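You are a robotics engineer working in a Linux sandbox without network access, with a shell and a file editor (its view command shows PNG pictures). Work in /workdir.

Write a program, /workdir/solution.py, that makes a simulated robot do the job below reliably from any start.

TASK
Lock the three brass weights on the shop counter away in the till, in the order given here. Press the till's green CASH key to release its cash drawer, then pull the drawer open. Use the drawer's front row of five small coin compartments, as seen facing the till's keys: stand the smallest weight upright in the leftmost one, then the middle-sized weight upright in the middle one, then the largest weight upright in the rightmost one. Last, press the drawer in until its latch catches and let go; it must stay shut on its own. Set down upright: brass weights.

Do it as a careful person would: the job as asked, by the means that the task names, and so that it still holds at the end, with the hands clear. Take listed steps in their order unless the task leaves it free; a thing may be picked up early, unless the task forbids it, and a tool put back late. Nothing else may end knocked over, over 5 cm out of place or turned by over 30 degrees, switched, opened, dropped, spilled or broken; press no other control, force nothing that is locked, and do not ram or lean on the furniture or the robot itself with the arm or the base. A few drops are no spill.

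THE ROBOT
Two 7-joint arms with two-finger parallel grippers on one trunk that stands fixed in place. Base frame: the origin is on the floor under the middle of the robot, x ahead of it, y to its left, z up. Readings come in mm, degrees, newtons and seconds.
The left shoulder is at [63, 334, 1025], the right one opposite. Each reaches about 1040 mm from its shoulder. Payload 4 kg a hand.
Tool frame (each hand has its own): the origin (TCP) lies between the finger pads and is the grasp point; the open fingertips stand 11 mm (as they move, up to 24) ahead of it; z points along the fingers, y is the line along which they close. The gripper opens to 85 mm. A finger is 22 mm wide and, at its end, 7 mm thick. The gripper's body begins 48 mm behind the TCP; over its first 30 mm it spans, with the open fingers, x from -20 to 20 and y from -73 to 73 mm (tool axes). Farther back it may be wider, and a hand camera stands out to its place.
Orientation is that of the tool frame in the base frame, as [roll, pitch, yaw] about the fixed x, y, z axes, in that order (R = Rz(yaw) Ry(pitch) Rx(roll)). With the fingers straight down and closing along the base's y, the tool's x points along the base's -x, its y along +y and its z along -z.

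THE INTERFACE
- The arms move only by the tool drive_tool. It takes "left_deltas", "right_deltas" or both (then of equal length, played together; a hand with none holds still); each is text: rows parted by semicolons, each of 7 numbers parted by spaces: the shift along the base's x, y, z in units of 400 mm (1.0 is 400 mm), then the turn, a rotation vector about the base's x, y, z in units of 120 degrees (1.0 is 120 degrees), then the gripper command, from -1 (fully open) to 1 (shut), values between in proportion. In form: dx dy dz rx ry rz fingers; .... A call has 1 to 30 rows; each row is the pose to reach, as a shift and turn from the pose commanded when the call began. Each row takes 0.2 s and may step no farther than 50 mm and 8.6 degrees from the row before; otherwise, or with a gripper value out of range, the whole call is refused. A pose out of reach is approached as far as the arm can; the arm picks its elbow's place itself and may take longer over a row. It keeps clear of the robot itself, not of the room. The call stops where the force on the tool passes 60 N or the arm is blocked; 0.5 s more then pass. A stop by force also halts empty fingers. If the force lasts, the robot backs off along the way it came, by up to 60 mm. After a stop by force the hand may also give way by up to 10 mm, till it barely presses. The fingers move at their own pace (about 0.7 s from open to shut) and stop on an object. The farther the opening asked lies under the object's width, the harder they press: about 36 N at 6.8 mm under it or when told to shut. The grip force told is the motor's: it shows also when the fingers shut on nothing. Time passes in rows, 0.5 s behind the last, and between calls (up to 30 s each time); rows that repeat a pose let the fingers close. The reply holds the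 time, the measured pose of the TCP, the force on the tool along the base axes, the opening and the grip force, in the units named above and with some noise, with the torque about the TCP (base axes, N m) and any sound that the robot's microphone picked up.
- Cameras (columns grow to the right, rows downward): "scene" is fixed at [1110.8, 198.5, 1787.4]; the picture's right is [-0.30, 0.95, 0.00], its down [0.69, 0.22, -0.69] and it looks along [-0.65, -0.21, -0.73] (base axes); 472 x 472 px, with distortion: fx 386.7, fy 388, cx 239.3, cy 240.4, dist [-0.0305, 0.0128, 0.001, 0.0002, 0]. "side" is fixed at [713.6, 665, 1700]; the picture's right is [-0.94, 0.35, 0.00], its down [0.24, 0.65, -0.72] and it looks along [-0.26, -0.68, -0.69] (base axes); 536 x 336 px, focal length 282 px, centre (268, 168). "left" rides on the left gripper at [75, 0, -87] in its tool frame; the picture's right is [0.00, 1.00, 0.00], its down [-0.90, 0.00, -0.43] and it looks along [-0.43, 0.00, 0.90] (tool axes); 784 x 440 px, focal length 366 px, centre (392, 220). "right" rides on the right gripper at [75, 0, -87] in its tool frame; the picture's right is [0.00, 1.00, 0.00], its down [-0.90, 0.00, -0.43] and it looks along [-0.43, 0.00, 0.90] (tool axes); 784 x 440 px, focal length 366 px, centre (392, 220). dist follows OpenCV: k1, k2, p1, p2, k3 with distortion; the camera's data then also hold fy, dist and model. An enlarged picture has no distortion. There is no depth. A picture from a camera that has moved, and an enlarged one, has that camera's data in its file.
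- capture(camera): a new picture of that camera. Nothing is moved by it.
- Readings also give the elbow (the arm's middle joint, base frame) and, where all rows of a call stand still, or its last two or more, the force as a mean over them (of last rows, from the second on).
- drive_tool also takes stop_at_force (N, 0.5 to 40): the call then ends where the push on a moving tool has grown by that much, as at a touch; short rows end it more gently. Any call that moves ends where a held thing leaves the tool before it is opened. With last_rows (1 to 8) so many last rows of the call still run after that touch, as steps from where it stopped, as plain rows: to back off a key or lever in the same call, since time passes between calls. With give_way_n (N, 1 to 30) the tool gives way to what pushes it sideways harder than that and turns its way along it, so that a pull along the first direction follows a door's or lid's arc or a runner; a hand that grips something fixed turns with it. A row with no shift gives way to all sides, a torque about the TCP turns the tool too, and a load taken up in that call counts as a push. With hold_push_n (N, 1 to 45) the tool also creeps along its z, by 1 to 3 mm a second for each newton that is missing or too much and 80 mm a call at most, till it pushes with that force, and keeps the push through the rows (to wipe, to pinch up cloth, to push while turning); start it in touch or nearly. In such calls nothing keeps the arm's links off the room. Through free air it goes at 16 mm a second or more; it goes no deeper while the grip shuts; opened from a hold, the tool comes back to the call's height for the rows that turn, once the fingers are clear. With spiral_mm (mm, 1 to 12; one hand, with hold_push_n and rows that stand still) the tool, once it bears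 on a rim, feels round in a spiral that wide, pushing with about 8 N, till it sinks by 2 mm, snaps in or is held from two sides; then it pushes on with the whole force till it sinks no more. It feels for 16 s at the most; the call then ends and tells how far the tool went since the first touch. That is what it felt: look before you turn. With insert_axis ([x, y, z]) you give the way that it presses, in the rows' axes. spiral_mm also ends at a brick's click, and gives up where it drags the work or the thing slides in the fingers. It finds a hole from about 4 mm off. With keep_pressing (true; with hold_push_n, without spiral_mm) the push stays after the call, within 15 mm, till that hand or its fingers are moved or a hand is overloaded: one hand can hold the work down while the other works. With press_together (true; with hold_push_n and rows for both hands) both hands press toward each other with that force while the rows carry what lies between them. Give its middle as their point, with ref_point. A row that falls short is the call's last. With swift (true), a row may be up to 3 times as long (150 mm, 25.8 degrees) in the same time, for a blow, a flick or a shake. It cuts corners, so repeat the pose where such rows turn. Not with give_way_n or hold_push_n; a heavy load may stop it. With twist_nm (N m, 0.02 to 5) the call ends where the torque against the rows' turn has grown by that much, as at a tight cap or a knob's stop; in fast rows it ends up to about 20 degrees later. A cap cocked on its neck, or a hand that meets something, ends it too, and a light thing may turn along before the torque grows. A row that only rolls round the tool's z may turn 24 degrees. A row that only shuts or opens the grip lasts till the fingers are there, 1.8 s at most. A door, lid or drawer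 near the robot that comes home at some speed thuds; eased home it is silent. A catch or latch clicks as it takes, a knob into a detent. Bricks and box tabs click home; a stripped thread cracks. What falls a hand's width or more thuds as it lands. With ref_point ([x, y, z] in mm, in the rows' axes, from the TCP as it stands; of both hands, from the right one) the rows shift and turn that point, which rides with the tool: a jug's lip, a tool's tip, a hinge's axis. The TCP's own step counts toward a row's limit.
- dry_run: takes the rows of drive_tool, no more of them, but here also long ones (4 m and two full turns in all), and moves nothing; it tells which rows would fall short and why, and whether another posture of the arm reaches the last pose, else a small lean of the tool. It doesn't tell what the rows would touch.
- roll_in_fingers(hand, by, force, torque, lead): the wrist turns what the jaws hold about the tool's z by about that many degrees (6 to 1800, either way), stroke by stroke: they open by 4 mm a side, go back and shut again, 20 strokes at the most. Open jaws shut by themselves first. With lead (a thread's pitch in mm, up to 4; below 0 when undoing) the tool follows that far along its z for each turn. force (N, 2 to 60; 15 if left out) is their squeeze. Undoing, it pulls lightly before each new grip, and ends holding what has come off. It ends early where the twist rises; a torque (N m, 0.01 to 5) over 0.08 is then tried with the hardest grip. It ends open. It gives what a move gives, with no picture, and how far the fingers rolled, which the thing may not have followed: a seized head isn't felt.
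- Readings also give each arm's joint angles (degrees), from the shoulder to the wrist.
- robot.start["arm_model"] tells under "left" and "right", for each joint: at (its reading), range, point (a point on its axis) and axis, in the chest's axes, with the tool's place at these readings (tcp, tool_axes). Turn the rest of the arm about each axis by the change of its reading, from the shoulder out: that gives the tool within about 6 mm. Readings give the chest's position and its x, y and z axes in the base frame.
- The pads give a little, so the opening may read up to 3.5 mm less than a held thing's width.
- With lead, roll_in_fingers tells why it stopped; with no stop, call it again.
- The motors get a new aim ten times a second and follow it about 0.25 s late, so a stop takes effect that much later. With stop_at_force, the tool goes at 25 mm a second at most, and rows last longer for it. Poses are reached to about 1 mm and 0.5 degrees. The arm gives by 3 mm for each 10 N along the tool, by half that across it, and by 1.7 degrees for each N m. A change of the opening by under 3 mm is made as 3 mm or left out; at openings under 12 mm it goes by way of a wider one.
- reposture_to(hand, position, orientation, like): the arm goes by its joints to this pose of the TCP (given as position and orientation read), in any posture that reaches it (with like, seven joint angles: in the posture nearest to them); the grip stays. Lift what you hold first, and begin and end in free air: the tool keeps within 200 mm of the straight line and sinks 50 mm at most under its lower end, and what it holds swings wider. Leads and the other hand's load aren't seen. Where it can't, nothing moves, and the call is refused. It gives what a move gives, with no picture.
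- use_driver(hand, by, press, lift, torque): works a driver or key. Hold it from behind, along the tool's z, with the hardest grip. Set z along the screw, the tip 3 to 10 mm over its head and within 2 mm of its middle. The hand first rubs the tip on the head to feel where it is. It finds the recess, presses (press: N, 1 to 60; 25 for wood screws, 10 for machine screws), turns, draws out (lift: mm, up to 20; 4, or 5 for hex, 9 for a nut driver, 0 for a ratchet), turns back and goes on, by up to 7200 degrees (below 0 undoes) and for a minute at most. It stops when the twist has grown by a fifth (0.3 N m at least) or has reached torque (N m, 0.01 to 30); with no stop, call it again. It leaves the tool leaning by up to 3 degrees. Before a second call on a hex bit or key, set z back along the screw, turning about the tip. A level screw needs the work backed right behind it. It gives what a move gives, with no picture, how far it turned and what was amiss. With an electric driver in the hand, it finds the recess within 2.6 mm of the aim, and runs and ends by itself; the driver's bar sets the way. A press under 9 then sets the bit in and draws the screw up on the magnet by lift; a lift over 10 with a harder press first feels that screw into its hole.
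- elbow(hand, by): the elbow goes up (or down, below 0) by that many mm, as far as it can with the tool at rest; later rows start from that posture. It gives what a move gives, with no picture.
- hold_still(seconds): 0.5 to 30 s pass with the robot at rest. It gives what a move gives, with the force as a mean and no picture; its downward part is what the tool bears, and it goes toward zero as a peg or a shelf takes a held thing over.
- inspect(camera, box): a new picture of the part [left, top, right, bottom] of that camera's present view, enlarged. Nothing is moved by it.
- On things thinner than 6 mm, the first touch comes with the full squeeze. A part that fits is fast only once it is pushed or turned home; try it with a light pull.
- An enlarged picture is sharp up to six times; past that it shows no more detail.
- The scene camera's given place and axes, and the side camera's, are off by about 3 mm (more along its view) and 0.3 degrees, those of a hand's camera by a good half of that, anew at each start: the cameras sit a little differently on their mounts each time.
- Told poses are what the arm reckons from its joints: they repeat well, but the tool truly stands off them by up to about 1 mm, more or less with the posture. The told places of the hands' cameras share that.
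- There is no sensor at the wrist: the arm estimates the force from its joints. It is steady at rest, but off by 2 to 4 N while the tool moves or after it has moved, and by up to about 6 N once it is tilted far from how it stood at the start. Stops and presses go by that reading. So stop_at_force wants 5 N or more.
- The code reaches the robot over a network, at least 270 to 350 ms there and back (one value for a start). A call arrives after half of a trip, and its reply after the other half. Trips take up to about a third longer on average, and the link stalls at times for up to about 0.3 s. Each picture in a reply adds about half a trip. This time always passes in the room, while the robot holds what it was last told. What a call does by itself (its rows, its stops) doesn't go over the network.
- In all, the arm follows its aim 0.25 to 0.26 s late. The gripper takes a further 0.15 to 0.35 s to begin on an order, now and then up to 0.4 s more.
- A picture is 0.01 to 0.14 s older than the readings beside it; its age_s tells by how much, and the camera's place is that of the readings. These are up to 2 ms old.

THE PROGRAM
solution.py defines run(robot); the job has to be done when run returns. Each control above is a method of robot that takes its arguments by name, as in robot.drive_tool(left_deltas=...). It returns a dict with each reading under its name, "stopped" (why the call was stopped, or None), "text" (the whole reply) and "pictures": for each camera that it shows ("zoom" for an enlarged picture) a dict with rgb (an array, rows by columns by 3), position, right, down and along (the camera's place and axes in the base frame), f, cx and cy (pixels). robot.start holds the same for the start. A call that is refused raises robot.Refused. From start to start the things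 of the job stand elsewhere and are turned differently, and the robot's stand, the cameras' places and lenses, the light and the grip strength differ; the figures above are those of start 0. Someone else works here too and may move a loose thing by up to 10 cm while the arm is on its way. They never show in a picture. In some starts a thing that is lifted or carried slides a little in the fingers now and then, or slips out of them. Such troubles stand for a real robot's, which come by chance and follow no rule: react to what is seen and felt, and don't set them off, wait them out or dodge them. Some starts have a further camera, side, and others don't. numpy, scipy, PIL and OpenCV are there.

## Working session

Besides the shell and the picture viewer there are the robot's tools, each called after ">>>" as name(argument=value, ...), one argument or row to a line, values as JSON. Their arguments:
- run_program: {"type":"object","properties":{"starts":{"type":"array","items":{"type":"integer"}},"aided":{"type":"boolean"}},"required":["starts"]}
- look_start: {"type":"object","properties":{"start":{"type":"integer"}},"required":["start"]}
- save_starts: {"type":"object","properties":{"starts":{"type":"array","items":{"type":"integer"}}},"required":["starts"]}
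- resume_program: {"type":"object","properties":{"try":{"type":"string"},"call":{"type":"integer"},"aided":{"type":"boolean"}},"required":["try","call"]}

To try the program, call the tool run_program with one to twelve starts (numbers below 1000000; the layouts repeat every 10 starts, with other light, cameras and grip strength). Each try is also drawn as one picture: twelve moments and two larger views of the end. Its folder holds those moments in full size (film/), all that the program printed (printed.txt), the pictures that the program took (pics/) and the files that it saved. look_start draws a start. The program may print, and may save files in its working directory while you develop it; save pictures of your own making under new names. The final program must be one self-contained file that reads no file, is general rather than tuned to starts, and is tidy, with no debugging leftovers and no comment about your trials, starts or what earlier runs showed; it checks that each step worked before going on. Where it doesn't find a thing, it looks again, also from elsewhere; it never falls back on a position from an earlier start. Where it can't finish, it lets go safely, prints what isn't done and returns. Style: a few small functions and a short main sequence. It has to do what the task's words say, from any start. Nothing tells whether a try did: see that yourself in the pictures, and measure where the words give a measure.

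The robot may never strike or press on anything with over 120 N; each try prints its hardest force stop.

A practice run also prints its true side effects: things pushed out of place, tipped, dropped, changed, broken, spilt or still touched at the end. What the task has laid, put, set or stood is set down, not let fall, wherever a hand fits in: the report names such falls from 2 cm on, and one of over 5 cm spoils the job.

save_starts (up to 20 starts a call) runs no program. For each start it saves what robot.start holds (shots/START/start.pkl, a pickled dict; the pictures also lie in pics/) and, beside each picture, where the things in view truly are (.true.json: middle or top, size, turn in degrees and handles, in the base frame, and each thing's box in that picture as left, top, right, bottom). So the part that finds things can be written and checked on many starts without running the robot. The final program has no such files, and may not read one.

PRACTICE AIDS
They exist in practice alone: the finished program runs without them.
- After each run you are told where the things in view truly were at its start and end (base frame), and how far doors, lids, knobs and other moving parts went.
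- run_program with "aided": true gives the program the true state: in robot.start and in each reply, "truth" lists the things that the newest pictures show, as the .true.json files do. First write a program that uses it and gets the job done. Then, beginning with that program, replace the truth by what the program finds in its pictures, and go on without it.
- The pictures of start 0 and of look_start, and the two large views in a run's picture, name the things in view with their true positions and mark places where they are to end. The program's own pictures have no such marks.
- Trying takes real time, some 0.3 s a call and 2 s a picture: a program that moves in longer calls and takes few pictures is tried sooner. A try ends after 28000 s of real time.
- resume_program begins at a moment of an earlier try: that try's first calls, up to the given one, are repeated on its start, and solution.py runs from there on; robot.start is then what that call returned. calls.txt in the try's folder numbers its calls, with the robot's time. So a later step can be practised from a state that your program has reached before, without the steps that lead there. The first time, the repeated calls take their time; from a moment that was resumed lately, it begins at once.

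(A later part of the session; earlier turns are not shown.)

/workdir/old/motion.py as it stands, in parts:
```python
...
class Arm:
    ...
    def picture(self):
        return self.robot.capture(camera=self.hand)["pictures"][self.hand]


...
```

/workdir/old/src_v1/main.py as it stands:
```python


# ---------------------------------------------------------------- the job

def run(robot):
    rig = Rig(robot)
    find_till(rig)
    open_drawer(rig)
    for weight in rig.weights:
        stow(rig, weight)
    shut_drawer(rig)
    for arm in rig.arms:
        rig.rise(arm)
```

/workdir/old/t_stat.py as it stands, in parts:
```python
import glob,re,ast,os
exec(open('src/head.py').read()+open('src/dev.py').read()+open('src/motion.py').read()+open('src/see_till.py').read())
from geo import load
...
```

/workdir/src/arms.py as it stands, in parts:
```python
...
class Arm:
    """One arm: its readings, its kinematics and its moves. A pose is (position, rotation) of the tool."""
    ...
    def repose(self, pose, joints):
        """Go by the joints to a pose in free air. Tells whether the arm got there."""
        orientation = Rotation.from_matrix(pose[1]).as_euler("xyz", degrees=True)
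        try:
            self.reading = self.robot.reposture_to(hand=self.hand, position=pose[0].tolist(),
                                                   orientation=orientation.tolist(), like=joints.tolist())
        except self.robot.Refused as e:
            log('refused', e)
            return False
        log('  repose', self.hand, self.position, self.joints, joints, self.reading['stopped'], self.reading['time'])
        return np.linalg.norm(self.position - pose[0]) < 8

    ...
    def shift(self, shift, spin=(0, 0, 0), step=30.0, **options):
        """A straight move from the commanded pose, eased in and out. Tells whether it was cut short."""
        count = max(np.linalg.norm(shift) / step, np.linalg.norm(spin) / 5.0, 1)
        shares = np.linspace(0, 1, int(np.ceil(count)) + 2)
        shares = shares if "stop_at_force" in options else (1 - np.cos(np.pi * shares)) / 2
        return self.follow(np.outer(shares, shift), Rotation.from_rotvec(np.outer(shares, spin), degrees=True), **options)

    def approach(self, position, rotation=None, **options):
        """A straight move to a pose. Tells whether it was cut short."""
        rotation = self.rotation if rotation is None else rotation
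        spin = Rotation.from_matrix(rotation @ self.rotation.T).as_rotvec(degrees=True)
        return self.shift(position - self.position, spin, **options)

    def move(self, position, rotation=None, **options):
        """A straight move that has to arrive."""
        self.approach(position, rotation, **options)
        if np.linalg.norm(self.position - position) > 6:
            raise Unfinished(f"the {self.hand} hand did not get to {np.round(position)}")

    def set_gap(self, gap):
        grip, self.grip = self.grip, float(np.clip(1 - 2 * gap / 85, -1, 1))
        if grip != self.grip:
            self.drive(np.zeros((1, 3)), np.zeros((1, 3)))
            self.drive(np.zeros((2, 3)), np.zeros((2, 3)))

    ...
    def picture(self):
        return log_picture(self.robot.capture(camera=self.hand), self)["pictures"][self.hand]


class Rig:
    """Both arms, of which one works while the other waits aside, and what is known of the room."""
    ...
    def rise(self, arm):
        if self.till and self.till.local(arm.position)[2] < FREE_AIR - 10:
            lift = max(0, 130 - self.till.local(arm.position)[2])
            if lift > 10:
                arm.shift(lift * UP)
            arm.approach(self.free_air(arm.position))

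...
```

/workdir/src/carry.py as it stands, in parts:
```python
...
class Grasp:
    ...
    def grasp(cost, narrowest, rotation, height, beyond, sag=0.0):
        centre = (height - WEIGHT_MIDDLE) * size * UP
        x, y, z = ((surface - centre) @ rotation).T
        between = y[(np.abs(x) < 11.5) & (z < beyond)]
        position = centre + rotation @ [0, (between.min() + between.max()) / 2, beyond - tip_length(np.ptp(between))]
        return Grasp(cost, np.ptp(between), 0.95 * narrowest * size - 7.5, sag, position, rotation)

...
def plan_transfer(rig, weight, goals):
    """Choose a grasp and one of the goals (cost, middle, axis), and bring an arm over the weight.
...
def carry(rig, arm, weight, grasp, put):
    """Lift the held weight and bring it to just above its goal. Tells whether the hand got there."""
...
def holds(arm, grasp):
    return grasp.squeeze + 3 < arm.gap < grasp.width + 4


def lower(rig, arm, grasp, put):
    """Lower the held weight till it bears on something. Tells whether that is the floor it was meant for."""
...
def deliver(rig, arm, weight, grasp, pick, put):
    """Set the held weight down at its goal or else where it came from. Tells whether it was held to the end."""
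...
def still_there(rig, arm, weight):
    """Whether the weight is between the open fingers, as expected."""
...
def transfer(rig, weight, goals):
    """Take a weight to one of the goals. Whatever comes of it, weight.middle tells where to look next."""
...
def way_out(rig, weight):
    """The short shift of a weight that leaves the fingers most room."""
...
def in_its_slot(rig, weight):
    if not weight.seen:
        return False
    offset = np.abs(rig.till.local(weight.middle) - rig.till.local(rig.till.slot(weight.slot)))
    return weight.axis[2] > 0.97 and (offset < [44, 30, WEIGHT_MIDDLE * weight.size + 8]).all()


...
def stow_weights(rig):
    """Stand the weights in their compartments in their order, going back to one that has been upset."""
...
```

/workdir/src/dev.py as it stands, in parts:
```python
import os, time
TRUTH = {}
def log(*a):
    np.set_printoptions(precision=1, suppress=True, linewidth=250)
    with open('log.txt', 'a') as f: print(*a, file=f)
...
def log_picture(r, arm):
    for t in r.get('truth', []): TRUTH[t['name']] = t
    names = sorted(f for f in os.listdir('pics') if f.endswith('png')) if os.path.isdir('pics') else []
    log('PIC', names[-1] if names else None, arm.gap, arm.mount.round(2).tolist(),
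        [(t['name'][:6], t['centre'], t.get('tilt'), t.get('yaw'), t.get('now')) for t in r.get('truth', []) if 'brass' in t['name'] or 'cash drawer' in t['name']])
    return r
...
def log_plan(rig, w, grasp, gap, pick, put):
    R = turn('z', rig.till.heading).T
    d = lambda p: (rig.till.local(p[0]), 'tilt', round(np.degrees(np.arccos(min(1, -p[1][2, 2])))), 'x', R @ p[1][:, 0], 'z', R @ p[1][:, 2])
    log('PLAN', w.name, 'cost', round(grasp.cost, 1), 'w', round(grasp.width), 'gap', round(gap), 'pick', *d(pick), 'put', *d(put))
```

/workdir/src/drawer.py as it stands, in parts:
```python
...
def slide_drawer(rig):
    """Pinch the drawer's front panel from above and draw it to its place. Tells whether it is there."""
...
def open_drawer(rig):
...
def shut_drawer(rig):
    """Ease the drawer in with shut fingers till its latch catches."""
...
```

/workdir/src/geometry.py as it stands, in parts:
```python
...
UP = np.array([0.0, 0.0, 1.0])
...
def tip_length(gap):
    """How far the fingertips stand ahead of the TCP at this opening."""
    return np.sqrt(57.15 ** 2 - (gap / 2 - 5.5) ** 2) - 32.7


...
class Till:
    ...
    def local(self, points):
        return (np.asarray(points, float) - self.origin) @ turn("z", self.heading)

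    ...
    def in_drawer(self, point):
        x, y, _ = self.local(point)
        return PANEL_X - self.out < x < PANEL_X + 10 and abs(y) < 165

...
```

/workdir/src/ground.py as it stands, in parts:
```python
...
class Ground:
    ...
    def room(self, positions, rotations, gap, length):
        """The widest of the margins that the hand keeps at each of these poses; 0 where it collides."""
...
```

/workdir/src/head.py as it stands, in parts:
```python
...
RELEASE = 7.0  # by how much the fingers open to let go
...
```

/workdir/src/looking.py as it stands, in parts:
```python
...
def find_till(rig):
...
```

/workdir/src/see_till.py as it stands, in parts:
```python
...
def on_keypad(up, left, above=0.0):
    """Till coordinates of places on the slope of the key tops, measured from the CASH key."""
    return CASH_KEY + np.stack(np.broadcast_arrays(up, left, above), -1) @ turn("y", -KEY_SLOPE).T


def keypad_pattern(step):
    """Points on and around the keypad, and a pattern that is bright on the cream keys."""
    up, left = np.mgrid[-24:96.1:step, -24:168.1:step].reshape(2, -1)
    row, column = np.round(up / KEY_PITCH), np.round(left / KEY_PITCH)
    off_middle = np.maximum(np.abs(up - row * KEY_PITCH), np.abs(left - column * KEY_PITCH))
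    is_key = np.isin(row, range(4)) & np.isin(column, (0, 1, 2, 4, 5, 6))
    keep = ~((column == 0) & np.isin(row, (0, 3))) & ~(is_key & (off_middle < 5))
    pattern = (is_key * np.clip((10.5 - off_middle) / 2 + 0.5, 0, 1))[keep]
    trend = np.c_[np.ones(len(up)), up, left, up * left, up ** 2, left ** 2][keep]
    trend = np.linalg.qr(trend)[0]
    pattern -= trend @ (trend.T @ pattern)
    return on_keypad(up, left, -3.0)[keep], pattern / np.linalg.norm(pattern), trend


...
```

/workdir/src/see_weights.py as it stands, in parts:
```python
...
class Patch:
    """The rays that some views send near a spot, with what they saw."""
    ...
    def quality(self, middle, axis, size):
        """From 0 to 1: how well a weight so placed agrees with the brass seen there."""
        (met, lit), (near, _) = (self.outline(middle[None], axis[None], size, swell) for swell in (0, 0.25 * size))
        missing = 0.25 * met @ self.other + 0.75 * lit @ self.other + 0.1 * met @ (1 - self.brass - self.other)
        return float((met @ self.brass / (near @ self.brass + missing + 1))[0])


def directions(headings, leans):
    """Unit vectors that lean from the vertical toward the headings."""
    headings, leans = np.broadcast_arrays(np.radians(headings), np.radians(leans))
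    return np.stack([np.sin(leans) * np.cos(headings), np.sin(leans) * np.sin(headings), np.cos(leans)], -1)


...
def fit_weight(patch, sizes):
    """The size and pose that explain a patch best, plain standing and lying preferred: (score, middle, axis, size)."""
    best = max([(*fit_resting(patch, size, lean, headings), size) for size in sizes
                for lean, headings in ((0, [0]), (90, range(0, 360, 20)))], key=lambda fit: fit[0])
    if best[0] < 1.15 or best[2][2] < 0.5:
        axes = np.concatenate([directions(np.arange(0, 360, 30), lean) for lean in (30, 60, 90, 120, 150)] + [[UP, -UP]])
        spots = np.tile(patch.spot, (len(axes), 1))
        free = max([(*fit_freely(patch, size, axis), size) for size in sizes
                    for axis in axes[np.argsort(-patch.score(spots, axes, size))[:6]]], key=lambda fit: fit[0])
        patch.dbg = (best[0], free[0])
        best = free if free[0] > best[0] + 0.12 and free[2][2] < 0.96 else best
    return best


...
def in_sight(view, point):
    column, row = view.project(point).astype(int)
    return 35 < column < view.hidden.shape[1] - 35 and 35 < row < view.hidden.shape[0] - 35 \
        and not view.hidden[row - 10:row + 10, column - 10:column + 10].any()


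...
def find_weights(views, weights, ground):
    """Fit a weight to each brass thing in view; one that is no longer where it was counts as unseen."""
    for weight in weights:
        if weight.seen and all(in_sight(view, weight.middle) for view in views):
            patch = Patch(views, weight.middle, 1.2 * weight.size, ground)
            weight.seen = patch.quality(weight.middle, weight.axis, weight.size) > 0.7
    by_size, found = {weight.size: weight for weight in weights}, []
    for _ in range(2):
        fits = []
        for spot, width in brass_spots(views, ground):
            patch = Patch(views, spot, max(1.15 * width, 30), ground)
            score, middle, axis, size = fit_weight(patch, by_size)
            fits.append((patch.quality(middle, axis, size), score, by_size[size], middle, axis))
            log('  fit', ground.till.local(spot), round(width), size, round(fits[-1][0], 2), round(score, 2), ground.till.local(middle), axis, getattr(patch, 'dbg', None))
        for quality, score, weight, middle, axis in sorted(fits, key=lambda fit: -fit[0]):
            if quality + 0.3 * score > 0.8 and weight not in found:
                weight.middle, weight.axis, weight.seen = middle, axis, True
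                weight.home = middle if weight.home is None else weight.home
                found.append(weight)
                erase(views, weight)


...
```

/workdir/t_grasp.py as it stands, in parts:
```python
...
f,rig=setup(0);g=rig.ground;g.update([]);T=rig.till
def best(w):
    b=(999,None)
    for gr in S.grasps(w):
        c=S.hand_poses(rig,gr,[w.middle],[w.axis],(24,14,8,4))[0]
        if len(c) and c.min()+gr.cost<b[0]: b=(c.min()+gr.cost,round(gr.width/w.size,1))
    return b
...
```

```bash
cd /workdir; cat src/carry.py src/main.py src/drop.py
```

```text
# ---------------------------------------------------------------- moving a weight

@dataclass
class Grasp:
    """A way to hold a weight: the tool's pose in the weight's own axes, from its middle."""
    cost: float
    width: float
    squeeze: float  # the opening to ask for
    sag: float  # how far the weight may swing down in the fingers
    position: np.ndarray
    rotation: np.ndarray


def grasps(weight):
    """Across the body or the knob from ever lower down, askew, and from end to end."""
    size, surface = weight.size, weight.surface()

    def grasp(cost, narrowest, rotation, height, beyond, sag=0.0):
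        centre = (height - WEIGHT_MIDDLE) * size * UP
        x, y, z = ((surface - centre) @ rotation).T
        between = y[(np.abs(x) < 11.5) & (z < beyond)]
        position = centre + rotation @ [0, (between.min() + between.max()) / 2, beyond - tip_length(np.ptp(between))]
        return Grasp(cost, np.ptp(between), 0.95 * narrowest * size - 7.5, sag, position, rotation)

    for roll in (0, 180):
        for lean, height in itertools.product((0, 12, 22, 32, 40, 48, 60, 75, 90, 110, 135, 160, 180), (0.5, 0.68, 0.85)):
            yield grasp(10 * (height - 0.5), 1, aim(0, lean, roll), height if lean < 120 else 1 - height, 8)
        for lean, height in itertools.product((48, 60, 75, 90, 110), (0.2, 0.35, 0.5, 0.68, 0.8)):
            yield grasp(8 + 20 * abs(height - 0.5), 1, aim(0, lean, roll), height, 4)
        for lean in (0, 12, 22, 45, 68, 90):
            sine, cosine = directions(0, lean)[::2]
            height = max(1.3, 0.955 + (11.5 * sine + 0.2 * size * cosine + 1) / size)
            yield grasp(25 + 15 * sine, 0.55, aim(0, lean, roll), height, 0.2 * size, 0.8 * size * sine)
        for askew in (-75, -60, -45, -30, -15, 15, 30, 45, 60, 75):
            yield grasp(30, 0.95, aim(0, 90, roll + askew), 0.5, 5, 0.3 * size)
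        for beyond in (4, 7):
            yield grasp(22 - beyond, WEIGHT_LENGTH, aim(0, 90, roll + 90), WEIGHT_LENGTH / 2, beyond, 0.2 * size)


def hand_poses(rig, grasp, middles, axes, clearances):
    """The ways to have the hand at a weight so placed, the fingers open by one of the clearances, that touch nothing.

    Gives their costs, positions, rotations, openings and which of the places each belongs to."""
    spins = Rotation.from_euler("z", np.arange(0, 360, 15)[:, None], degrees=True).as_matrix()
    frames = np.array([frame_along(axis) if axis[2] < 0.9999 else turn("z", rig.till.heading) for axis in axes])
    frames, places = (frames[:, None] @ spins).reshape(-1, 3, 3), np.repeat(np.arange(len(axes)), len(spins))
    positions, rotations = np.array(middles)[places] + frames @ grasp.position, frames @ grasp.rotation
    tilts = np.degrees(np.arccos(np.clip(-rotations[:, 2, 2], -1, 1)))
    keep = (tilts < 56) & (np.abs(rotations[:, 2, 1]) < 0.14) & np.any([arm.reaches(positions, rotations) for arm in rig.arms], axis=0)
    positions, rotations, tilts, places = positions[keep], rotations[keep], tilts[keep], places[keep]
    gaps = np.minimum(grasp.width + np.array(clearances), 85)
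    rooms = [rig.ground.room(positions, rotations, gap, tip_length(grasp.width)) for gap in gaps]
    costs = np.interp(rooms, [0, 1, 3, 6, 10], [1000, 20, 9, 3, 0]) + 4 * np.arange(len(gaps))[:, None] + tilts / 5
    keep = costs.min(0) < 1000
    return costs.min(0)[keep], positions[keep], rotations[keep], gaps[costs.argmin(0)][keep], places[keep]


def plan_transfer(rig, weight, goals):
    """Choose a grasp and one of the goals (cost, middle, axis), and bring an arm over the weight.

    Gives the arm, the grasp, the opening to come down with, and the poses to pick and to put at."""
    if not goals:
        raise OutOfReach("there is no place to put it")
    options, (goal_costs, middles, axes) = [], zip(*goals)
    for grasp in grasps(weight):
        picks = list(zip(*hand_poses(rig, grasp, [weight.middle], [weight.axis], (24, 14, 8, 4))))
        if not picks:
            continue
        put_costs, positions, rotations, _, places = hand_poses(rig, grasp, middles, axes, (RELEASE,))
        for pick_cost, position, rotation, gap, _ in picks:
            angles = np.degrees(np.arccos(np.clip(((rotations * rotation).sum((1, 2)) - 1) / 2, -1, 1)))
            costs = grasp.cost + pick_cost + put_costs + np.array(goal_costs)[places] + angles / 25
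            costs += weight.tries * np.random.random(len(costs))
            options += [(costs[k], grasp, gap, (position, rotation), (positions[k], rotations[k]))
                        for k in np.argsort(costs)[:6] if angles[k] < 170]
    if not options:
        raise OutOfReach("there is no room for the fingers")
    paths = [key_poses(rig, pick, put) for _, _, _, pick, put in options]
    arm, k = rig.begin([option[0] for option in options], *zip(*paths))
    return arm, *options[k][1:]


def key_poses(rig, pick, put):
    """The positions and rotations that an arm has to reach for a transfer."""
    halfway = Rotation.from_matrix([pick[1], put[1]]).mean().as_matrix()
    middle = np.r_[(pick[0] + put[0])[:2] / 2, rig.till.origin[2] + 120]
    return ([rig.free_air(pick[0]), pick[0], pick[0] + 90 * UP, middle, put[0] + 90 * UP, put[0]],
            [pick[1]] * 3 + [halfway] + [put[1]] * 2)


def slot_goals(rig, weight):
    middle = rig.till.slot(weight.slot) + WEIGHT_MIDDLE * weight.size * UP
    aside = (0,) if weight.size > 40 else (0, -5, 5)
    return [(abs(x) / 3 + abs(y) / 2, middle + turn("z", rig.till.heading) @ [x, y, 0], UP) for x in (0, 4, 8) for y in aside]


def counter_goals(rig, weight, lying):
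    """Free places on the counter, near where the weights stood, to put one down and grip it anew."""
    ground, step = rig.ground, 10
    free = ndimage.distance_transform_edt((ground.feared == 0)[::step, ::step]) * step
    places = ground.places(step)
    from_home = np.min([np.linalg.norm(places - other.home, axis=-1) for other in rig.weights if other.home is not None], axis=0)
    costs = np.maximum(0, 80 - free) / 3 + np.linalg.norm(places - weight.middle, axis=-1) / 40 + from_home / 15
    costs[(free < 0.7 * weight.size + 12) | (from_home > 120)] = np.inf
    axes = directions(rig.till.heading + np.arange(90, 271, 45), 90) if lying else [UP]
    goals = []
    while np.isfinite(costs.min()) and len(goals) < 6 * len(axes):
        place = places.reshape(-1, 3)[costs.argmin()]
        goals += [(costs.min(), place + resting_height(axis, weight.size) * UP, axis) for axis in axes]
        costs[np.linalg.norm(places - place, axis=-1) < 50] = np.inf
    return goals


def safest_way(ground, start, end, size):
    """Points 5 mm apart from start to end, round tall things and well away from the floor below."""
    step = 10
    places, loose = ground.places(step), ground.feared * (ground.feared > ground.fixed)
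    things, till = (widen(layer, int(size / 2) + 12)[::step, ::step] for layer in (loose - ground.fixed.clip(min=0), ground.fixed))
    from_edge = ndimage.distance_transform_edt(ground.fixed >= 0)[::step, ::step]
    risk = (things.clip(0, 100) / 28) ** 2 + np.interp(till, [70, 105, 140, 190], [0, 2, 3, 14])
    risk += np.interp(from_edge, [0, 28, 70], [40, 1, 0]) + np.maximum(0, ground.till.local(places)[..., 0] - 150) / 40
    risk = 1 + ndimage.gaussian_filter(risk, 0.7)
    nodes = np.arange(risk.size).reshape(risk.shape)
    inner, links = nodes[2:-2, 2:-2].ravel(), [(0, 1), (1, 0), (1, 1), (1, -1), (1, 2), (2, 1), (1, -2), (2, -1)]
    ends = [inner + x * risk.shape[1] + y for x, y in links]
    costs = [np.hypot(*link) * (risk.flat[inner] + risk.flat[end]) for link, end in zip(links, ends)]
    graph = sparse.csr_array((np.concatenate(costs), (np.tile(inner, len(links)), np.concatenate(ends))), (risk.size,) * 2)
    first, node = (nodes[tuple((np.array(ground.cells(point)) + step // 2) // step)] for point in (start, end))
    before, way = sparse.csgraph.dijkstra(graph, False, first, True)[1], [end]
    while (node := before[node]) not in (first, -9999):
        way.append(places.reshape(-1, 3)[node])
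    way = resample(np.array([start] + way[::-1]) * [1, 1, 0], np.linspace(0, 1, 400))
    way[1:-1] = ndimage.gaussian_filter1d(way, 400 * 8 / (lengths(way)[-1] + 8), axis=0, mode="nearest")[1:-1]
    return resample(way, np.linspace(0, 1, int(lengths(way)[-1] / 5) + 30))


def lengths(way):
    return np.r_[0, np.cumsum(np.linalg.norm(np.diff(way, axis=0), axis=1) + 1e-6)]


def resample(way, shares):
    return np.stack([np.interp(shares * lengths(way)[-1], lengths(way), column) for column in way.T], 1)


def ramped(values, way, slope):
    """Values along a way, raised so that each is kept for a stretch and then falls no faster than the slope."""
    along = lengths(way)
    return (values - slope * np.maximum(0, np.abs(along - along[:, None]) - 12)).max(1)


def low_poses(ground, weight, grasp, way, rotations):
    """The positions of the tool that keep the held weight on the way, just clear of all that is below."""
    held = (weight.surface() - grasp.position) @ grasp.rotation
    positions = way + rotations @ (grasp.position @ grasp.rotation)
    load, hand = (positions[:, None] + points @ rotations.mT for points in (held, hand_points(grasp.width, tip_length(grasp.width))))
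    lifts = [14 + grasp.sag - ground.height(load, np.maximum(widen(ground.feared, 9), 22)).min(1), 14 - ground.height(hand, ground.widened[10]).min(1)]
    return positions + np.outer(ramped(np.max(lifts, axis=0), way, 2.0), UP)


def carry(rig, arm, weight, grasp, put):
    """Lift the held weight and bring it to just above its goal. Tells whether the hand got there."""
    start, middle = arm.position, -grasp.position @ grasp.rotation
    way = safest_way(rig.ground, start + arm.rotation @ middle, put[0] + put[1] @ middle, weight.size)
    spin = Rotation.from_matrix(put[1] @ arm.rotation.T).as_rotvec()
    rotations = Rotation.from_rotvec(np.outer(np.linspace(0, 1, len(way)), spin)).as_matrix() @ arm.rotation
    # Where the arm would be stretched out, the hand leans back toward the shoulder.
    lacking = 30 - arm.spare_reach(low_poses(rig.ground, weight, grasp, way, rotations), rotations)
    leans = np.clip(ramped(lacking / 4.7, way, 0.3), 0, 0.7 * np.minimum(lengths(way), lengths(way[::-1])[::-1]))
    hinges = np.cross(way - arm.points[1], UP)
    rotations = Rotation.from_rotvec(hinges * (leans / np.linalg.norm(hinges, axis=1))[:, None], degrees=True).as_matrix() @ rotations
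    positions = np.r_[[start], low_poses(rig.ground, weight, grasp, way, rotations)]
    path = np.c_[positions - start, 200 * (np.r_[rotations[:1], rotations] @ arm.rotation.T).reshape(-1, 9)]
    count = int(lengths(path)[-1] / 28) + 4
    speeds = np.minimum(np.arange(1, count + 1), np.arange(count, 0, -1)).clip(max=3)
    rows = resample(path, np.r_[0, np.cumsum(speeds)] / speeds.sum())
    log('carry', np.round(rig.till.local(start + rows[::2, :3])).astype(int).tolist(), 'lean', round(leans.max()))
    return not arm.follow(rows[:, :3], Rotation.from_matrix(rows[:, 3:].reshape(-1, 3, 3) / 200))


def holds(arm, grasp):
    return grasp.squeeze + 3 < arm.gap < grasp.width + 4


def lower(rig, arm, grasp, put):
    """Lower the held weight till it bears on something. Tells whether that is the floor it was meant for."""
    for force in (7, 11):
        if holds(arm, grasp) and arm.position[2] > put[0][2] + 5:
            arm.approach(put[0] - 10 * UP, put[1], step=5, stop_at_force=force)
    log('landed', arm.position - put[0], holds(arm, grasp))
    return holds(arm, grasp) and arm.position[2] < put[0][2] + 20 + (0 if rig.till.in_drawer(put[0]) else grasp.sag)


def deliver(rig, arm, weight, grasp, pick, put):
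    """Set the held weight down at its goal or else where it came from. Tells whether it was held to the end."""
    for pose in (put, pick):
        if holds(arm, grasp) and carry(rig, arm, weight, grasp, pose) and lower(rig, arm, grasp, pose):
            break
        if holds(arm, grasp):
            arm.shift(25 * UP)
    else:
        if holds(arm, grasp):
            arm.approach(np.r_[pick[0][:2], max(arm.position[2], pick[0][2] + 110)], pick[1], stop_at_force=12)
            lower(rig, arm, grasp, pick)
    kept = holds(arm, grasp)
    if kept:
        arm.set_gap(grasp.width + RELEASE)
    return kept


def still_there(rig, arm, weight):
    """Whether the weight is between the open fingers, as expected."""
    patch = Patch([hand_view(arm)], weight.middle, 1.1 * weight.size, rig.ground)
    axes = np.tile(weight.axis, (9, 1))
    _, shift = climb(lambda shifts: patch.score(weight.middle + np.c_[shifts, np.zeros(9)], axes, weight.size), [0, 0], [2, 2], 3)
    quality = patch.quality(weight.middle + np.r_[shift, 0], weight.axis, weight.size)
    log('there', shift, quality)
    return np.linalg.norm(shift) < 6 and quality > 0.5


def transfer(rig, weight, goals):
    """Take a weight to one of the goals. Whatever comes of it, weight.middle tells where to look next."""
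    arm, grasp, gap, pick, put = plan_transfer(rig, weight, goals)
    log_plan(rig, weight, grasp, gap, pick, put)
    arm.set_gap(gap)
    arm.move(pick[0] + 95 * UP, pick[1])
    arm.approach(*pick, step=8, stop_at_force=8)
    if abs(arm.position[2] - pick[0][2]) < 4 and still_there(rig, arm, weight):
        arm.set_gap(grasp.squeeze)
        if holds(arm, grasp):
            weight.set_down = deliver(rig, arm, weight, grasp, pick, put)
            place = arm.position - arm.rotation @ (grasp.position @ grasp.rotation)
            weight.middle = np.r_[place[:2], rig.till.origin[2] + 30]
        else:
            arm.set_gap(gap)
    arm.shift(75 * UP, step=15)


def way_out(rig, weight):
    """The short shift of a weight that leaves the fingers most room."""
    till, ground, points = rig.till, rig.ground, weight.points()
    free = (ground.top >= 0) & (ground.top < till.local(points)[:, 2].min() + 8)
    free = ndimage.distance_transform_edt(free) - ndimage.distance_transform_edt(~free)
    shifts = np.concatenate([far * directions(till.heading + np.arange(0, 360, 30), 90) for far in (5, 9, 14, 20)])
    rooms = free[ground.cells(points + shifts[:, None])].clip(max=25)
    costs = np.full(len(shifts), 80.0)
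    for grasp in grasps(weight):
        pick_costs, *_, places = hand_poses(rig, grasp, weight.middle + shifts, [weight.axis] * len(shifts), (8,))
        np.minimum.at(costs, places, grasp.cost + pick_costs)
    costs += 100 * (rooms.min(1) < min(0, free[ground.cells(points)].min())) - rooms.min(1) - rooms.mean(1)
    return shifts[np.argmin(costs + weight.tries * np.random.random(len(shifts)))]


def drag(rig, weight):
    """Draw a weight that is hemmed in toward free room, with shut fingertips pressing on its top."""
    till, ground, points, shift, options = rig.till, rig.ground, weight.points(), way_out(rig, weight), []
    top = points[points[:, 2] > points[:, 2].max() - 2].mean(0)
    leans = [(0, 0)] + list(itertools.product(range(0, 360, 45), (12, 25)))
    for (heading, tilt), roll, aside in itertools.product(leans, range(0, 360, 45), (0, 3, 6)):
        tool = till.aim(heading, tilt, roll - heading)
        touch = top + aside * shift / np.linalg.norm(shift) - tip_length(0) * tool[:, 2]
        if ground.room(np.array([touch, touch + 1.3 * shift]) - 2 * UP, np.array([tool] * 2), 0, tip_length(0)).all():
            options.append((tilt / 5 + aside, tool, [touch + 70 * UP, touch - 6 * UP]))
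    arm, (above, below) = rig.begin_path(options)
    log('DRAG', weight.name, till.local(top), till.local(top + shift) - till.local(top))
    arm.set_gap(0)
    arm.move(*above)
    if arm.approach(*below, step=5, stop_at_force=7):
        arm.shift(1.3 * shift, step=3, hold_push_n=7)
    arm.shift(75 * UP, step=15)
    if till.in_drawer(top):
        slide_drawer(rig)


def advance(rig, weight):
    """Bring a weight to its compartment or, if no grasp allows that, to a better place for the next one."""
    rig.ground.update([other for other in rig.weights if other is not weight])
    for goals in (slot_goals(rig, weight), counter_goals(rig, weight, False), counter_goals(rig, weight, True)):
        try:
            return transfer(rig, weight, goals)
        except OutOfReach as e:
            log('no plan', e)
        if in_its_slot(rig, weight):
            weight.set_down = True
            return
    try:
        drag(rig, weight)
    finally:
        rig.ground.forget(weight.points(), 50)


def in_its_slot(rig, weight):
    if not weight.seen:
        return False
    offset = np.abs(rig.till.local(weight.middle) - rig.till.local(rig.till.slot(weight.slot)))
    return weight.axis[2] > 0.97 and (offset < [44, 30, WEIGHT_MIDDLE * weight.size + 8]).all()


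def stowed(rig, weight):
    return weight.set_down and in_its_slot(rig, weight)


def stow_weights(rig):
    """Stand the weights in their compartments in their order, going back to one that has been upset."""
    lost = [weight for weight in rig.weights if not (weight.seen or find_weight(rig, weight))]
    for _ in range(3 * MOST_TRIES):
        waiting = [weight for weight in rig.weights if not (stowed(rig, weight) or weight in lost)]
        if not waiting:
            break
        weight = waiting[0]
        if find_weight(rig, weight) and weight.set_down and weight.axis[2] < 0.97:
            find_weight(rig, weight, variety=25)
        if not weight.seen or weight.tries > MOST_TRIES:
            lost.append(weight)
        elif not stowed(rig, weight):
            try:
                advance(rig, weight)
            except Unfinished as trouble:
                print(f"Another try at the {weight.name} weight: {trouble}.")
            weight.seen, weight.tries = False, weight.tries + 1
            for later in rig.weights[rig.weights.index(weight) + 1:]:
                later.set_down = False


# ---------------------------------------------------------------- the job

def withdraw(rig):
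    """Take the hands away from the counter."""
    for arm in rig.arms:
        rig.rise(arm)


def run(robot):
    rig, shut = Rig(robot), False
    try:
        find_till(rig)
        open_drawer(rig)
        stow_weights(rig)
        left_out = [weight for weight in rig.weights if not in_its_slot(rig, weight)]
        shut_drawer(rig)
        shut = True
    except (Unfinished, robot.Refused) as trouble:
        print(f"Stopped: {trouble}.")
        left_out = [weight for weight in rig.weights if not in_its_slot(rig, weight)]
    withdraw(rig)
    for weight in left_out:
        print(f"Not done: the {weight.name} weight does not stand in its compartment.")
    if not shut:
        print("Not done: the drawer has not been pressed shut.")

# dev only: lets each weight go once somewhere on its way
_rng = np.random.default_rng()
_carry, _follow, _state = carry, Arm.follow, {'armed': None, 'done': []}
def carry(rig, arm, weight, grasp, put):
    if weight.name not in _state['done']:
        _state['done'].append(weight.name); _state['armed'] = (rig, weight)
    return _carry(rig, arm, weight, grasp, put)
def follow(self, shifts, turns, **o):
    if not _state['armed']: return _follow(self, shifts, turns, **o)
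    rig, weight = _state['armed']; _state['armed'] = None
    n = len(shifts); k = int(_rng.integers(DROP_FROM(n), n))
    idx = list(range(min(k + 3, n))) + [n - 1] * max(0, k + 3 - n)
    log('DROP', weight.name, k, n, rig.till.local(self.position + shifts[min(k + 1, n - 1)]))
    shut, base = self.grip, 0
    if len(idx) > 30:
        base = len(idx) - 20; _follow(self, shifts[:base + 1], turns[:base + 1])
    rows = [np.r_[(shifts[j] - shifts[base]) / 400, (turns[j] * turns[base].inv()).as_rotvec(degrees=True) / 120, shut if i < k else shut - 0.4] for i, j in enumerate(idx) if i > base]
    self.reading = self.robot.drive_tool(**{self.hand + "_deltas": "; ".join(" ".join(f"{v:.5f}" for v in r) for r in rows)})
    log_drive(self, len(rows))
    self.drive(np.zeros((1, 3)), np.zeros((1, 3))); self.drive(np.zeros((2, 3)), np.zeros((2, 3)))
    return True
Arm.follow = follow
DROP_FROM = lambda n: 2
MOST_TRIES = 9
```

```bash
cd /workdir; cp -r src old/src_ctx4; python - <<'E'
import re
def sub(f,a,b,n=1):
    s=open('src/'+f).read(); assert s.count(a)>=1,(f,a); s=s.replace(a,b) if n==0 else s.replace(a,b,n); open('src/'+f,'w').write(s)
sub('carry.py',"directions(rig.till.heading + np.arange(90, 271, 45), 90)","directions(rig.till.heading + np.array([150, 180, 210]), 90)")
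sub('carry.py',"""    rooms = [rig.ground.room(positions, rotations, gap, tip_length(grasp.width)) for gap in gaps]
    costs = np.interp(rooms, [0, 1, 3, 6, 10], [1000, 20, 9, 3, 0]) + 4 * np.arange(len(gaps))[:, None] + tilts / 5
""","""    rooms = np.minimum.accumulate([rig.ground.room(positions, rotations, gap, tip_length(grasp.width)) for gap in gaps])
    costs = np.interp(rooms, [0, 1, 3, 6, 10], [1000, 20, 9, 3, 0]) + 4 * np.arange(len(gaps))[::-1, None] + tilts / 5
""")
sub('carry.py',"(24, 14, 8, 4)","(4, 8, 14, 24)")
sub('carry.py',"len(shifts), (8,))","len(shifts), (4, 8))")
sub('see_till.py',"on_keypad(up, left, -3.0)","on_keypad(up, left, -2.2)")
sub('arms.py','log_picture(self.robot.capture(camera=self.hand), self)["pictures"]','self.robot.capture(camera=self.hand)["pictures"]')
sub('arms.py',"""except self.robot.Refused as e:
            log('refused', e)
""","""except self.robot.Refused:
            log('refused', repr(sys.exception()))
""")
sub('see_weights.py',"        patch.dbg = (best[0], free[0])\n","        log_note(patch, best[0], free[0])\n")
sub('dev.py',"import os, time","import os, sys, time\ndef log_note(patch, *a): patch.dbg = a")
open('src/tail.py','w').write('''

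# dev only
Arm.picture = lambda self: log_picture(self.robot.capture(camera=self.hand), self)["pictures"][self.hand]
''')
E
cat > build.sh <<'E'
#!/bin/bash
# dev build: ./build.sh [drop.py]
cd /workdir/src && cat head.py dev.py geometry.py ground.py arms.py see_till.py see_weights.py looking.py drawer.py carry.py main.py tail.py $@ > ../solution.py
E
cat > final.py <<'E'
"""Writes the clean single file."""
import re, sys
parts = "head geometry ground arms see_till see_weights looking drawer carry main".split()
texts = []
for p in parts:
    lines = [l for l in open(f'/workdir/src/{p}.py').read().split('\n') if not re.match(r'\s*log(_\w+)?\(', l)]
    texts.append('\n'.join(lines).strip('\n'))
out = '\n\n\n'.join(texts) + '\n'
compile(out, 'solution.py', 'exec')
assert not re.search(r'\blog_|(?<![.\w])log\(|TRUTH|truth|dbg', out)
open(sys.argv[1] if len(sys.argv) > 1 else '/workdir/solution.py', 'w').write(out)
print(len(out.split('\n')), 'lines')
E
cat brief.py; cat fake.py | head -60; cat t_grasp.py
```

```text
import sys,re,glob
for pat in sys.argv[1:]:
  for d in sorted(glob.glob(f'runs/{pat}*')):
    print('==',d); last=None
    for l in open(d+'/log.txt'):
        l=l.rstrip()
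        if l.startswith('TILLERR') or l.startswith(('DROP','DRAG','refused','no plan')): print(' ',l[:110])
        elif l.startswith('PLAN'):
            m=re.match(r'PLAN (\w+) cost (\S+) w (\d+) gap (\d+) pick (\[.*?\]) tilt (\d+).*put (\[.*?\]) tilt (\d+)',l)
            f=lambda s:[round(float(x)) for x in s[1:-1].split()]
            print('  PLAN',m[1],'w',m[3],'g',m[4],f(m[5]),m[6],'->',f(m[7]),m[8])
        elif l.startswith('LOOK'):
            items=re.findall(r'(\w+) at (\[.*?\]) lean (\d+)(?: ERR (\[.*?\]) true (\S+))?',l); out=[]
            for n,p,le,e,t in items:
                err=[float(x) for x in e[1:-1].split()] if e else [0,0,0]
                if (int(le)>0 or max(abs(err[0]),abs(err[1]))>2.5 or (t and t!='0')) and (n,p) not in (last or []): out.append(f"{n}{[round(float(x)) for x in p[1:-1].split()]} lean {le}/{t} err {err}")
            last=[(n,p) for n,p,*_ in items]
            m=re.search(r'out (\S+) (\S+)',l)
            if m[2]!='None' and abs(float(m[1])-float(m[2]))>3: out.append(f'OUT {m[1]}/{m[2]}')
            print('  look',''.join(n[0] for n,*_ in items),*out)
        elif l.startswith('there'):
            q=float(l.split()[-1])
            if q<0.8: print(' ',l[:50])
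        elif l.startswith('landed'):
            v=[float(x) for x in re.search(r'\[(.*?)\]',l)[1].split()]
            if abs(v[2])>3 or 'False' in l: print(' ',l)
        elif l.startswith('out') and 'False' in l or l.startswith('home') and 'False' in l: print(' ',l)
        elif l.startswith('  drive') and re.search('left the tool|out of reach|blocked|passed|thud|60 N|short',l): print('   !',l[8:60],l[l.index("['") if "['" in l else l.index('["'):][:130])
    print('  printed:',open(d+'/printed.txt').read()[-300:].strip())
"""kinematic stand-in for the robot, to check plans offline"""
import pickle,json,glob,sys,numpy as np,importlib.util,time
from scipy.spatial.transform import Rotation as Rot
spec=importlib.util.spec_from_file_location('sol','solution.py');S=importlib.util.module_from_spec(spec);spec.loader.exec_module(S)
np.set_printoptions(precision=1,suppress=True,linewidth=250)
class Fake:
    class Refused(Exception):pass
    def __init__(s,n):
        s.start=pickle.load(open(f'shots/{n}/start.pkl','rb'));s.th=th={}
        for f in glob.glob(f'shots/{n}/pics/*.true.json'):
            for t in json.load(open(f))['things']: th[t['name']]=t
        s.r=dict(s.start);s.r.update(stopped=None,text='');s.A={h:S.Arm(s,h) for h in('left','right')};s.width=0;s.worst=0
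        d=th['till cash drawer'];s.till=S.Till(np.r_[d['handles'][0][:2],880],np.degrees(np.arctan2(-d['axis'][1],-d['axis'][0])))
    def setq(s,h,q):
        t,R,_,_=s.A[h].forward(q[None]);s.r=dict(s.r);s.r[h+'_position']=list(t[0]);s.r[h+'_orientation']=list(Rot.from_matrix(R[0]).as_euler('xyz',degrees=True));s.r[h+'_joint angles']=list(q);s.r['text']='heard: click'
    def reposture_to(s,hand,position,orientation,like): s.setq(hand,np.array(like));return s.r
    def drive_tool(s,left_deltas=None,right_deltas=None,**k):
        h='left' if left_deltas else 'right';rows=np.array([r.split() for r in (left_deltas or right_deltas).split(';')],float)
        z=np.r_[np.zeros((1,7)),rows];d=np.diff(z,axis=0);Rz=Rot.from_rotvec(120*z[:,3:6],degrees=True)
        assert len(rows)<=30 and np.linalg.norm(d[:,:3],axis=1).max()*400<=50 and np.linalg.norm(d[:,3:6],axis=1).max()*120<=8.6,rows
        p=np.array(s.r[h+'_position']);R=S.turn('xyz',s.r[h+'_orientation']);q=np.array(s.r[h+'_joint angles'])[None]
        for r in rows:
            q,m=s.A[h].inverse(q,(p+400*r[:3])[None],(Rot.from_rotvec(120*r[3:6],degrees=True).as_matrix()@R)[None],8);s.worst=max(s.worst,m[0])
        s.setq(h,q[0]);s.r[h+'_finger_gap']=max(s.width,(1-rows[-1,6])*42.5);return s.r
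def setup(n,out=220.):
    f=Fake(n);rig=S.Rig(f);rig.till=f.till;f.till.out=out;rig.ground=g=S.Ground(f.till)
    for w in rig.weights: w.middle=np.array(f.th[w.name+' brass weight']['centre'])-S.UP*w.size*.1375;w.axis=S.UP;w.seen=True;w.home=w.middle
    v=int(f.till.local(rig.weights[2].middle)[1])-100+1000
    g.things[330+74:330+114,v-35:v+35]=25;g.things[330+74:330+114,v-20:v+20]=80;g.things[330+130:330+400,v-50:v+50]=30
    g.known[330:330+220,1170:1900]=True
    return f,rig
S.still_there=lambda *a:True
_lp=S.log_plan
def lp(rig,w,grasp,*a): rig.robot.width=grasp.width;_lp(rig,w,grasp,*a)
S.log_plan=lp
S.hand_view=lambda arm:None;S.map_things=S.find_weights=S.log_look=lambda *a:None
S.log=lambda *a:(print(*a) if a[0] in SHOW else None)
SHOW=('chosen','PLAN','no plan','carry')
if __name__=='__main__':
    for n in sys.argv[1:]:
        print('==',n);t=time.time();f,rig=setup(int(n))
        for w in rig.weights:
            f.width=0;S.look(rig,w.middle);S.advance(rig,w);w.middle=S.slot_goals(rig,w)[0][1];w.seen=True;f.width=0;S.look(rig,w.middle)
            print('t',round(time.time()-t),'miss',round(f.worst,1))
from fake import *
import multiprocessing as mp,collections
f,rig=setup(0);g=rig.ground;g.update([]);T=rig.till
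def best(w):
    b=(999,None)
    for gr in S.grasps(w):
        c=S.hand_poses(rig,gr,[w.middle],[w.axis],(24,14,8,4))[0]
        if len(c) and c.min()+gr.cost<b[0]: b=(c.min()+gr.cost,round(gr.width/w.size,1))
    return b
def one(a):
    seed,wi,zone,lean=a;r=np.random.default_rng(seed);w=S.Weight(*S.WEIGHTS[wi])
    def ok():
        P=T.local(w.points());return all(S.box_distance(P,np.array(b)-[[220],[0],[0]]).min()>-.2 for b in S.DRAWER[1:]) and P[:,0].max()<37 and abs(P[:,1]).max()<155
    while True:
        w.axis=S.directions(r.uniform(0,360),lean)
        c=[r.uniform(-179,-92),r.choice([-125,0,125,62.5])+r.uniform(-30,30)] if zone=='coin' else [r.uniform(-88,37),r.choice([-39,39,116])+r.uniform(-38,38)]
        w.middle=T.world([*c,23+S.resting_height(w.axis,w.size)])
        P=T.local(w.points())
        if ok() and (P[:,0].max()<-91 or P[:,0].min()>-89) and all(not(P[:,1].min()<d<P[:,1].max()) for d in ((-93.75,-31.25,31.25,93.75) if zone=='coin' else (-77.5,0,77.5))):break
    if seed%2:
        d=S.directions(r.uniform(0,360),90)
        while ok(): w.middle=w.middle+d*.5
        w.middle=w.middle-d*.5
    for n in range(3):
        b=best(w)
        if b[1]: return a,n,b
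        w.middle=w.middle+S.way_out(rig,w)
    return a,9,(T.local(w.middle).round().tolist(),w.axis.round(2).tolist())
if __name__=='__main__':
    jobs=[(s,wi,z,l) for l in (90,0) for wi in range(3) for z in ('coin','bay') for s in range(int(sys.argv[1])//(1 if l else 2))]
    with mp.Pool(2) as p: res=p.map(one,jobs,1)
    D=collections.defaultdict(list)
    for a,n,b in res: D[a[1:]].append((n,b))
    for k,v in D.items(): print(k,dict(sorted(collections.Counter(n for n,b in v).items())),dict(collections.Counter(float(b[1]) for n,b in v if n<9)),'cost',np.median([b[0] for n,b in v if n<9]).round(),[b for n,b in v if n==9][:3])
```

```bash
cd /workdir; python - <<'E'
def sub(f,a,b):
    s=open('src/'+f).read(); assert s.count(a)==1,(f,a,s.count(a)); open('src/'+f,'w').write(s.replace(a,b))
s=open('src/carry.py').read()
i=s.index('def deliver('); j=s.index('def still_there(')
s=s[:i]+'''def deliver(rig, arm, weight, grasp, pick, put):
    """Set the held weight down at its goal or else where it came from. Tells whether it met something on the way."""
    if carry(rig, arm, weight, grasp, put) and lower(rig, arm, grasp, put) or not holds(arm, grasp):
        return False
    if np.linalg.norm((arm.position - pick[0])[:2]) > 10:
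        arm.shift(25 * UP)
        if holds(arm, grasp) and not carry(rig, arm, weight, grasp, pick) and holds(arm, grasp):
            arm.approach(np.r_[pick[0][:2], max(arm.position[2], pick[0][2] + 110)], pick[1], stop_at_force=12)
    lower(rig, arm, grasp, pick)
    return True


'''+s[j:]
i=s.index('def transfer('); j=s.index('def way_out(')
s=s[:i]+'''def transfer(rig, weight, goals):
    """Take a weight to one of the goals. Whatever comes of it, weight.middle tells where to look next."""
    arm, grasp, gap, pick, put = plan_transfer(rig, weight, goals)
    log_plan(rig, weight, grasp, gap, pick, put)
    drawer_touched = rig.till.in_drawer(weight.middle)
    arm.set_gap(gap)
    arm.move(pick[0] + 95 * UP, pick[1])
    arm.approach(*pick, step=8, stop_at_force=8)
    if abs(arm.position[2] - pick[0][2]) < 4 and still_there(rig, arm, weight):
        arm.set_gap(grasp.squeeze)
        if holds(arm, grasp):
            drawer_touched |= deliver(rig, arm, weight, grasp, pick, put)
            place = arm.position - arm.rotation @ (grasp.position @ grasp.rotation)
            weight.middle, weight.set_down = np.r_[place[:2], rig.till.origin[2] + 30], holds(arm, grasp)
            gap = grasp.width + RELEASE
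        arm.set_gap(gap)
    arm.shift(np.clip(150 - rig.till.local(arm.position)[2], 20, 75) * UP, step=15)
    if drawer_touched:
        slide_drawer(rig)


'''+s[j:]
s=s.replace('''        try:
            return transfer(rig, weight, goals)
        except OutOfReach as e:
            log('no plan', e)
        if in_its_slot(rig, weight):
            weight.set_down = True
            return
''','''        try:
            return transfer(rig, weight, goals)
        except OutOfReach:
            log('no plan', sys.exception())
            if in_its_slot(rig, weight):
                weight.set_down = True
                return
''')
open('src/carry.py','w').write(s)
sub('see_weights.py','''    for weight in weights:
        if weight.seen and all(in_sight(view, weight.middle) for view in views):
            patch = Patch(views, weight.middle, 1.2 * weight.size, ground)
            weight.seen = patch.quality(weight.middle, weight.axis, weight.size) > 0.7
''','''    expected = [weight for weight in weights if weight.seen and all(in_sight(view, weight.middle) for view in views)]
    for weight in expected:
        patch = Patch(views, weight.middle, 1.2 * weight.size, ground)
        weight.seen = patch.quality(weight.middle, weight.axis, weight.size) > 0.7
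''')
sub('see_weights.py','''            if quality + 0.3 * score > 0.8 and weight not in found:
''','''            taken = any(other is weight or np.linalg.norm(other.middle - middle) < 0.4 * (other.size + weight.size) for other in found)
            elsewhere = weight.seen and weight in expected and np.linalg.norm(weight.middle - middle) > 20
            if quality + 0.3 * score > 0.8 and not (taken or elsewhere):
''')
s=open('brief.py').read().replace('|60 N|short','|short'); open('brief.py','w').write(s)
E
cat > src/main.py <<'E'


# ---------------------------------------------------------------- the job

def withdraw(rig):
    """Take the hands away from the counter."""
    for arm in rig.arms:
        with contextlib.suppress(rig.robot.Refused):
            rig.rise(arm)


def report(rig):
    for weight in rig.weights:
        if not in_its_slot(rig, weight):
            print(f"Not done: the {weight.name} weight does not stand in its compartment.")


def run(robot):
    rig = Rig(robot)
    try:
        find_till(rig)
        open_drawer(rig)
        stow_weights(rig)
        shut_drawer(rig)
    except (Unfinished, robot.Refused) as trouble:
        print(f"Not done: the drawer has not been pressed shut, since {trouble}.")
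    withdraw(rig)
    report(rig)
E
grep -n "60 N\|passed" runs/013*/log.txt | cut -c1-250 | head -20
```

```text
runs/013_start7/log.txt:672:  drive right 7 [605.1 138.9 926.6] gap 40.8 32.4 F [-0.4, 0.6, -3.7] 1316.2 ['stops so far: 8, the hardest at 60 N', 'stopped in row 4 (right hand): the force on the tool passed its limit at 60 N (the readings are from af
runs/013_start7/log.txt:674:  drive right 1 [604.9 139.7 928.1] gap 49.7 0.0 F [0.6, 0.5, 0.2] 1318.2 ['stops so far: 8, the hardest at 60 N']
runs/013_start7/log.txt:675:  drive right 2 [604.8 139.8 927.9] gap 49.7 0.1 F [0.5, 0.5, 0.2] 1319.4 ['stops so far: 8, the hardest at 60 N']
runs/013_start7/log.txt:676:  drive right 6 [ 604.4  139.9 1002.5] gap 49.7 0.0 F [-0.4, -0.9, -1.1] 1321.5 ['stops so far: 8, the hardest at 60 N']
runs/013_start7/log.txt:678:  drive right 6 [ 544.5  139.9 1112.8] gap 49.7 0.1 F [1.4, 0.1, -0.8] 1326.3 ['stops so far: 8, the hardest at 60 N']
runs/013_start7/log.txt:680:  drive right 1 [ 370.6 -108.3 1159.6] gap 85.3 0.1 F [2.1, 0.9, 0.8] 1335.2 ['stops so far: 8, the hardest at 60 N']
runs/013_start7/log.txt:681:  drive right 2 [ 370.6 -108.3 1159.6] gap 85.3 0.0 F [2.1, 0.9, 0.8] 1336.5 ['stops so far: 8, the hardest at 60 N']
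runs/013_start7/log.txt:682:  drive right 2 [ 369.8 -109.  1160.9] gap 85.3 0.1 F [1.6, 0.8, 0.5] 1337.8 ['stops so far: 8, the hardest at 60 N']
runs/013_start7/log.txt:684:  drive right 5 [ 419.3  -32.7 1159.1] gap 85.3 0.1 F [0.5, -1.3, -0.4] 1340.5 ['stops so far: 8, the hardest at 60 N']
runs/013_start7/log.txt:690:  drive right 4 [ 397.7 -118.4 1089.9] gap 85.3 0.1 F [-0.2, -1.1, 0.0] 1351.2 ['stops so far: 8, the hardest at 60 N']
runs/013_start7/log.txt:692:  drive right 4 [ 445.   -41.7 1091.1] gap 85.3 0.1 F [1.6, -1.1, 0.9] 1353.6 ['stops so far: 8, the hardest at 60 N']
runs/013_start7/log.txt:697:  drive right 4 [ 385.5  -42.1 1112.1] gap 85.3 0.0 F [1.9, -1.4, -1.0] 1361.7 ['stops so far: 8, the hardest at 60 N']
runs/013_start7/log.txt:699:  drive right 4 [ 321.4 -118.3 1097.2] gap 85.3 0.1 F [-1.3, 0.0, 1.3] 1365.2 ['stops so far: 8, the hardest at 60 N']
runs/013_start7/log.txt:701:  drive right 4 [ 366.7  -41.5 1098.4] gap 85.3 0.1 F [1.1, -0.2, 0.4] 1367.5 ['stops so far: 8, the hardest at 60 N']
runs/013_start7/log.txt:707:  drive right 4 [ 307.   -41.9 1112.9] gap 85.3 0.1 F [1.8, -0.2, -0.6] 1376.2 ['stops so far: 8, the hardest at 60 N']
runs/013_start7/log.txt:709:  drive right 4 [ 552.2  147.5 1080.3] gap 85.3 0.0 F [-0.2, -1.2, 0.5] 1381.4 ['stops so far: 8, the hardest at 60 N']
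runs/013_start7/log.txt:711:  drive right 4 [ 600.6   72.8 1081.1] gap 85.3 0.0 F [0.9, -0.2, 0.5] 1383.8 ['stops so far: 8, the hardest at 60 N']
runs/013_start7/log.txt:716:  drive right 4 [ 540.8   72.4 1111.6] gap 85.3 0.0 F [1.7, -0.2, -0.2] 1394.7 ['stops so far: 8, the hardest at 60 N']
runs/013_start7/log.txt:719:  drive right 1 [ 559.4  156.8 1112.1] gap 66.3 0.0 F [-0.7, -0.3, 1.6] 1397.7 ['stops so far: 8, the hardest at 60 N']
runs/013_start7/log.txt:720:  drive right 2 [ 559.4  156.8 1112. ] gap 66.3 0.0 F [-0.7, -0.3, 1.6] 1398.9 ['stops so far: 8, the hardest at 60 N']
```

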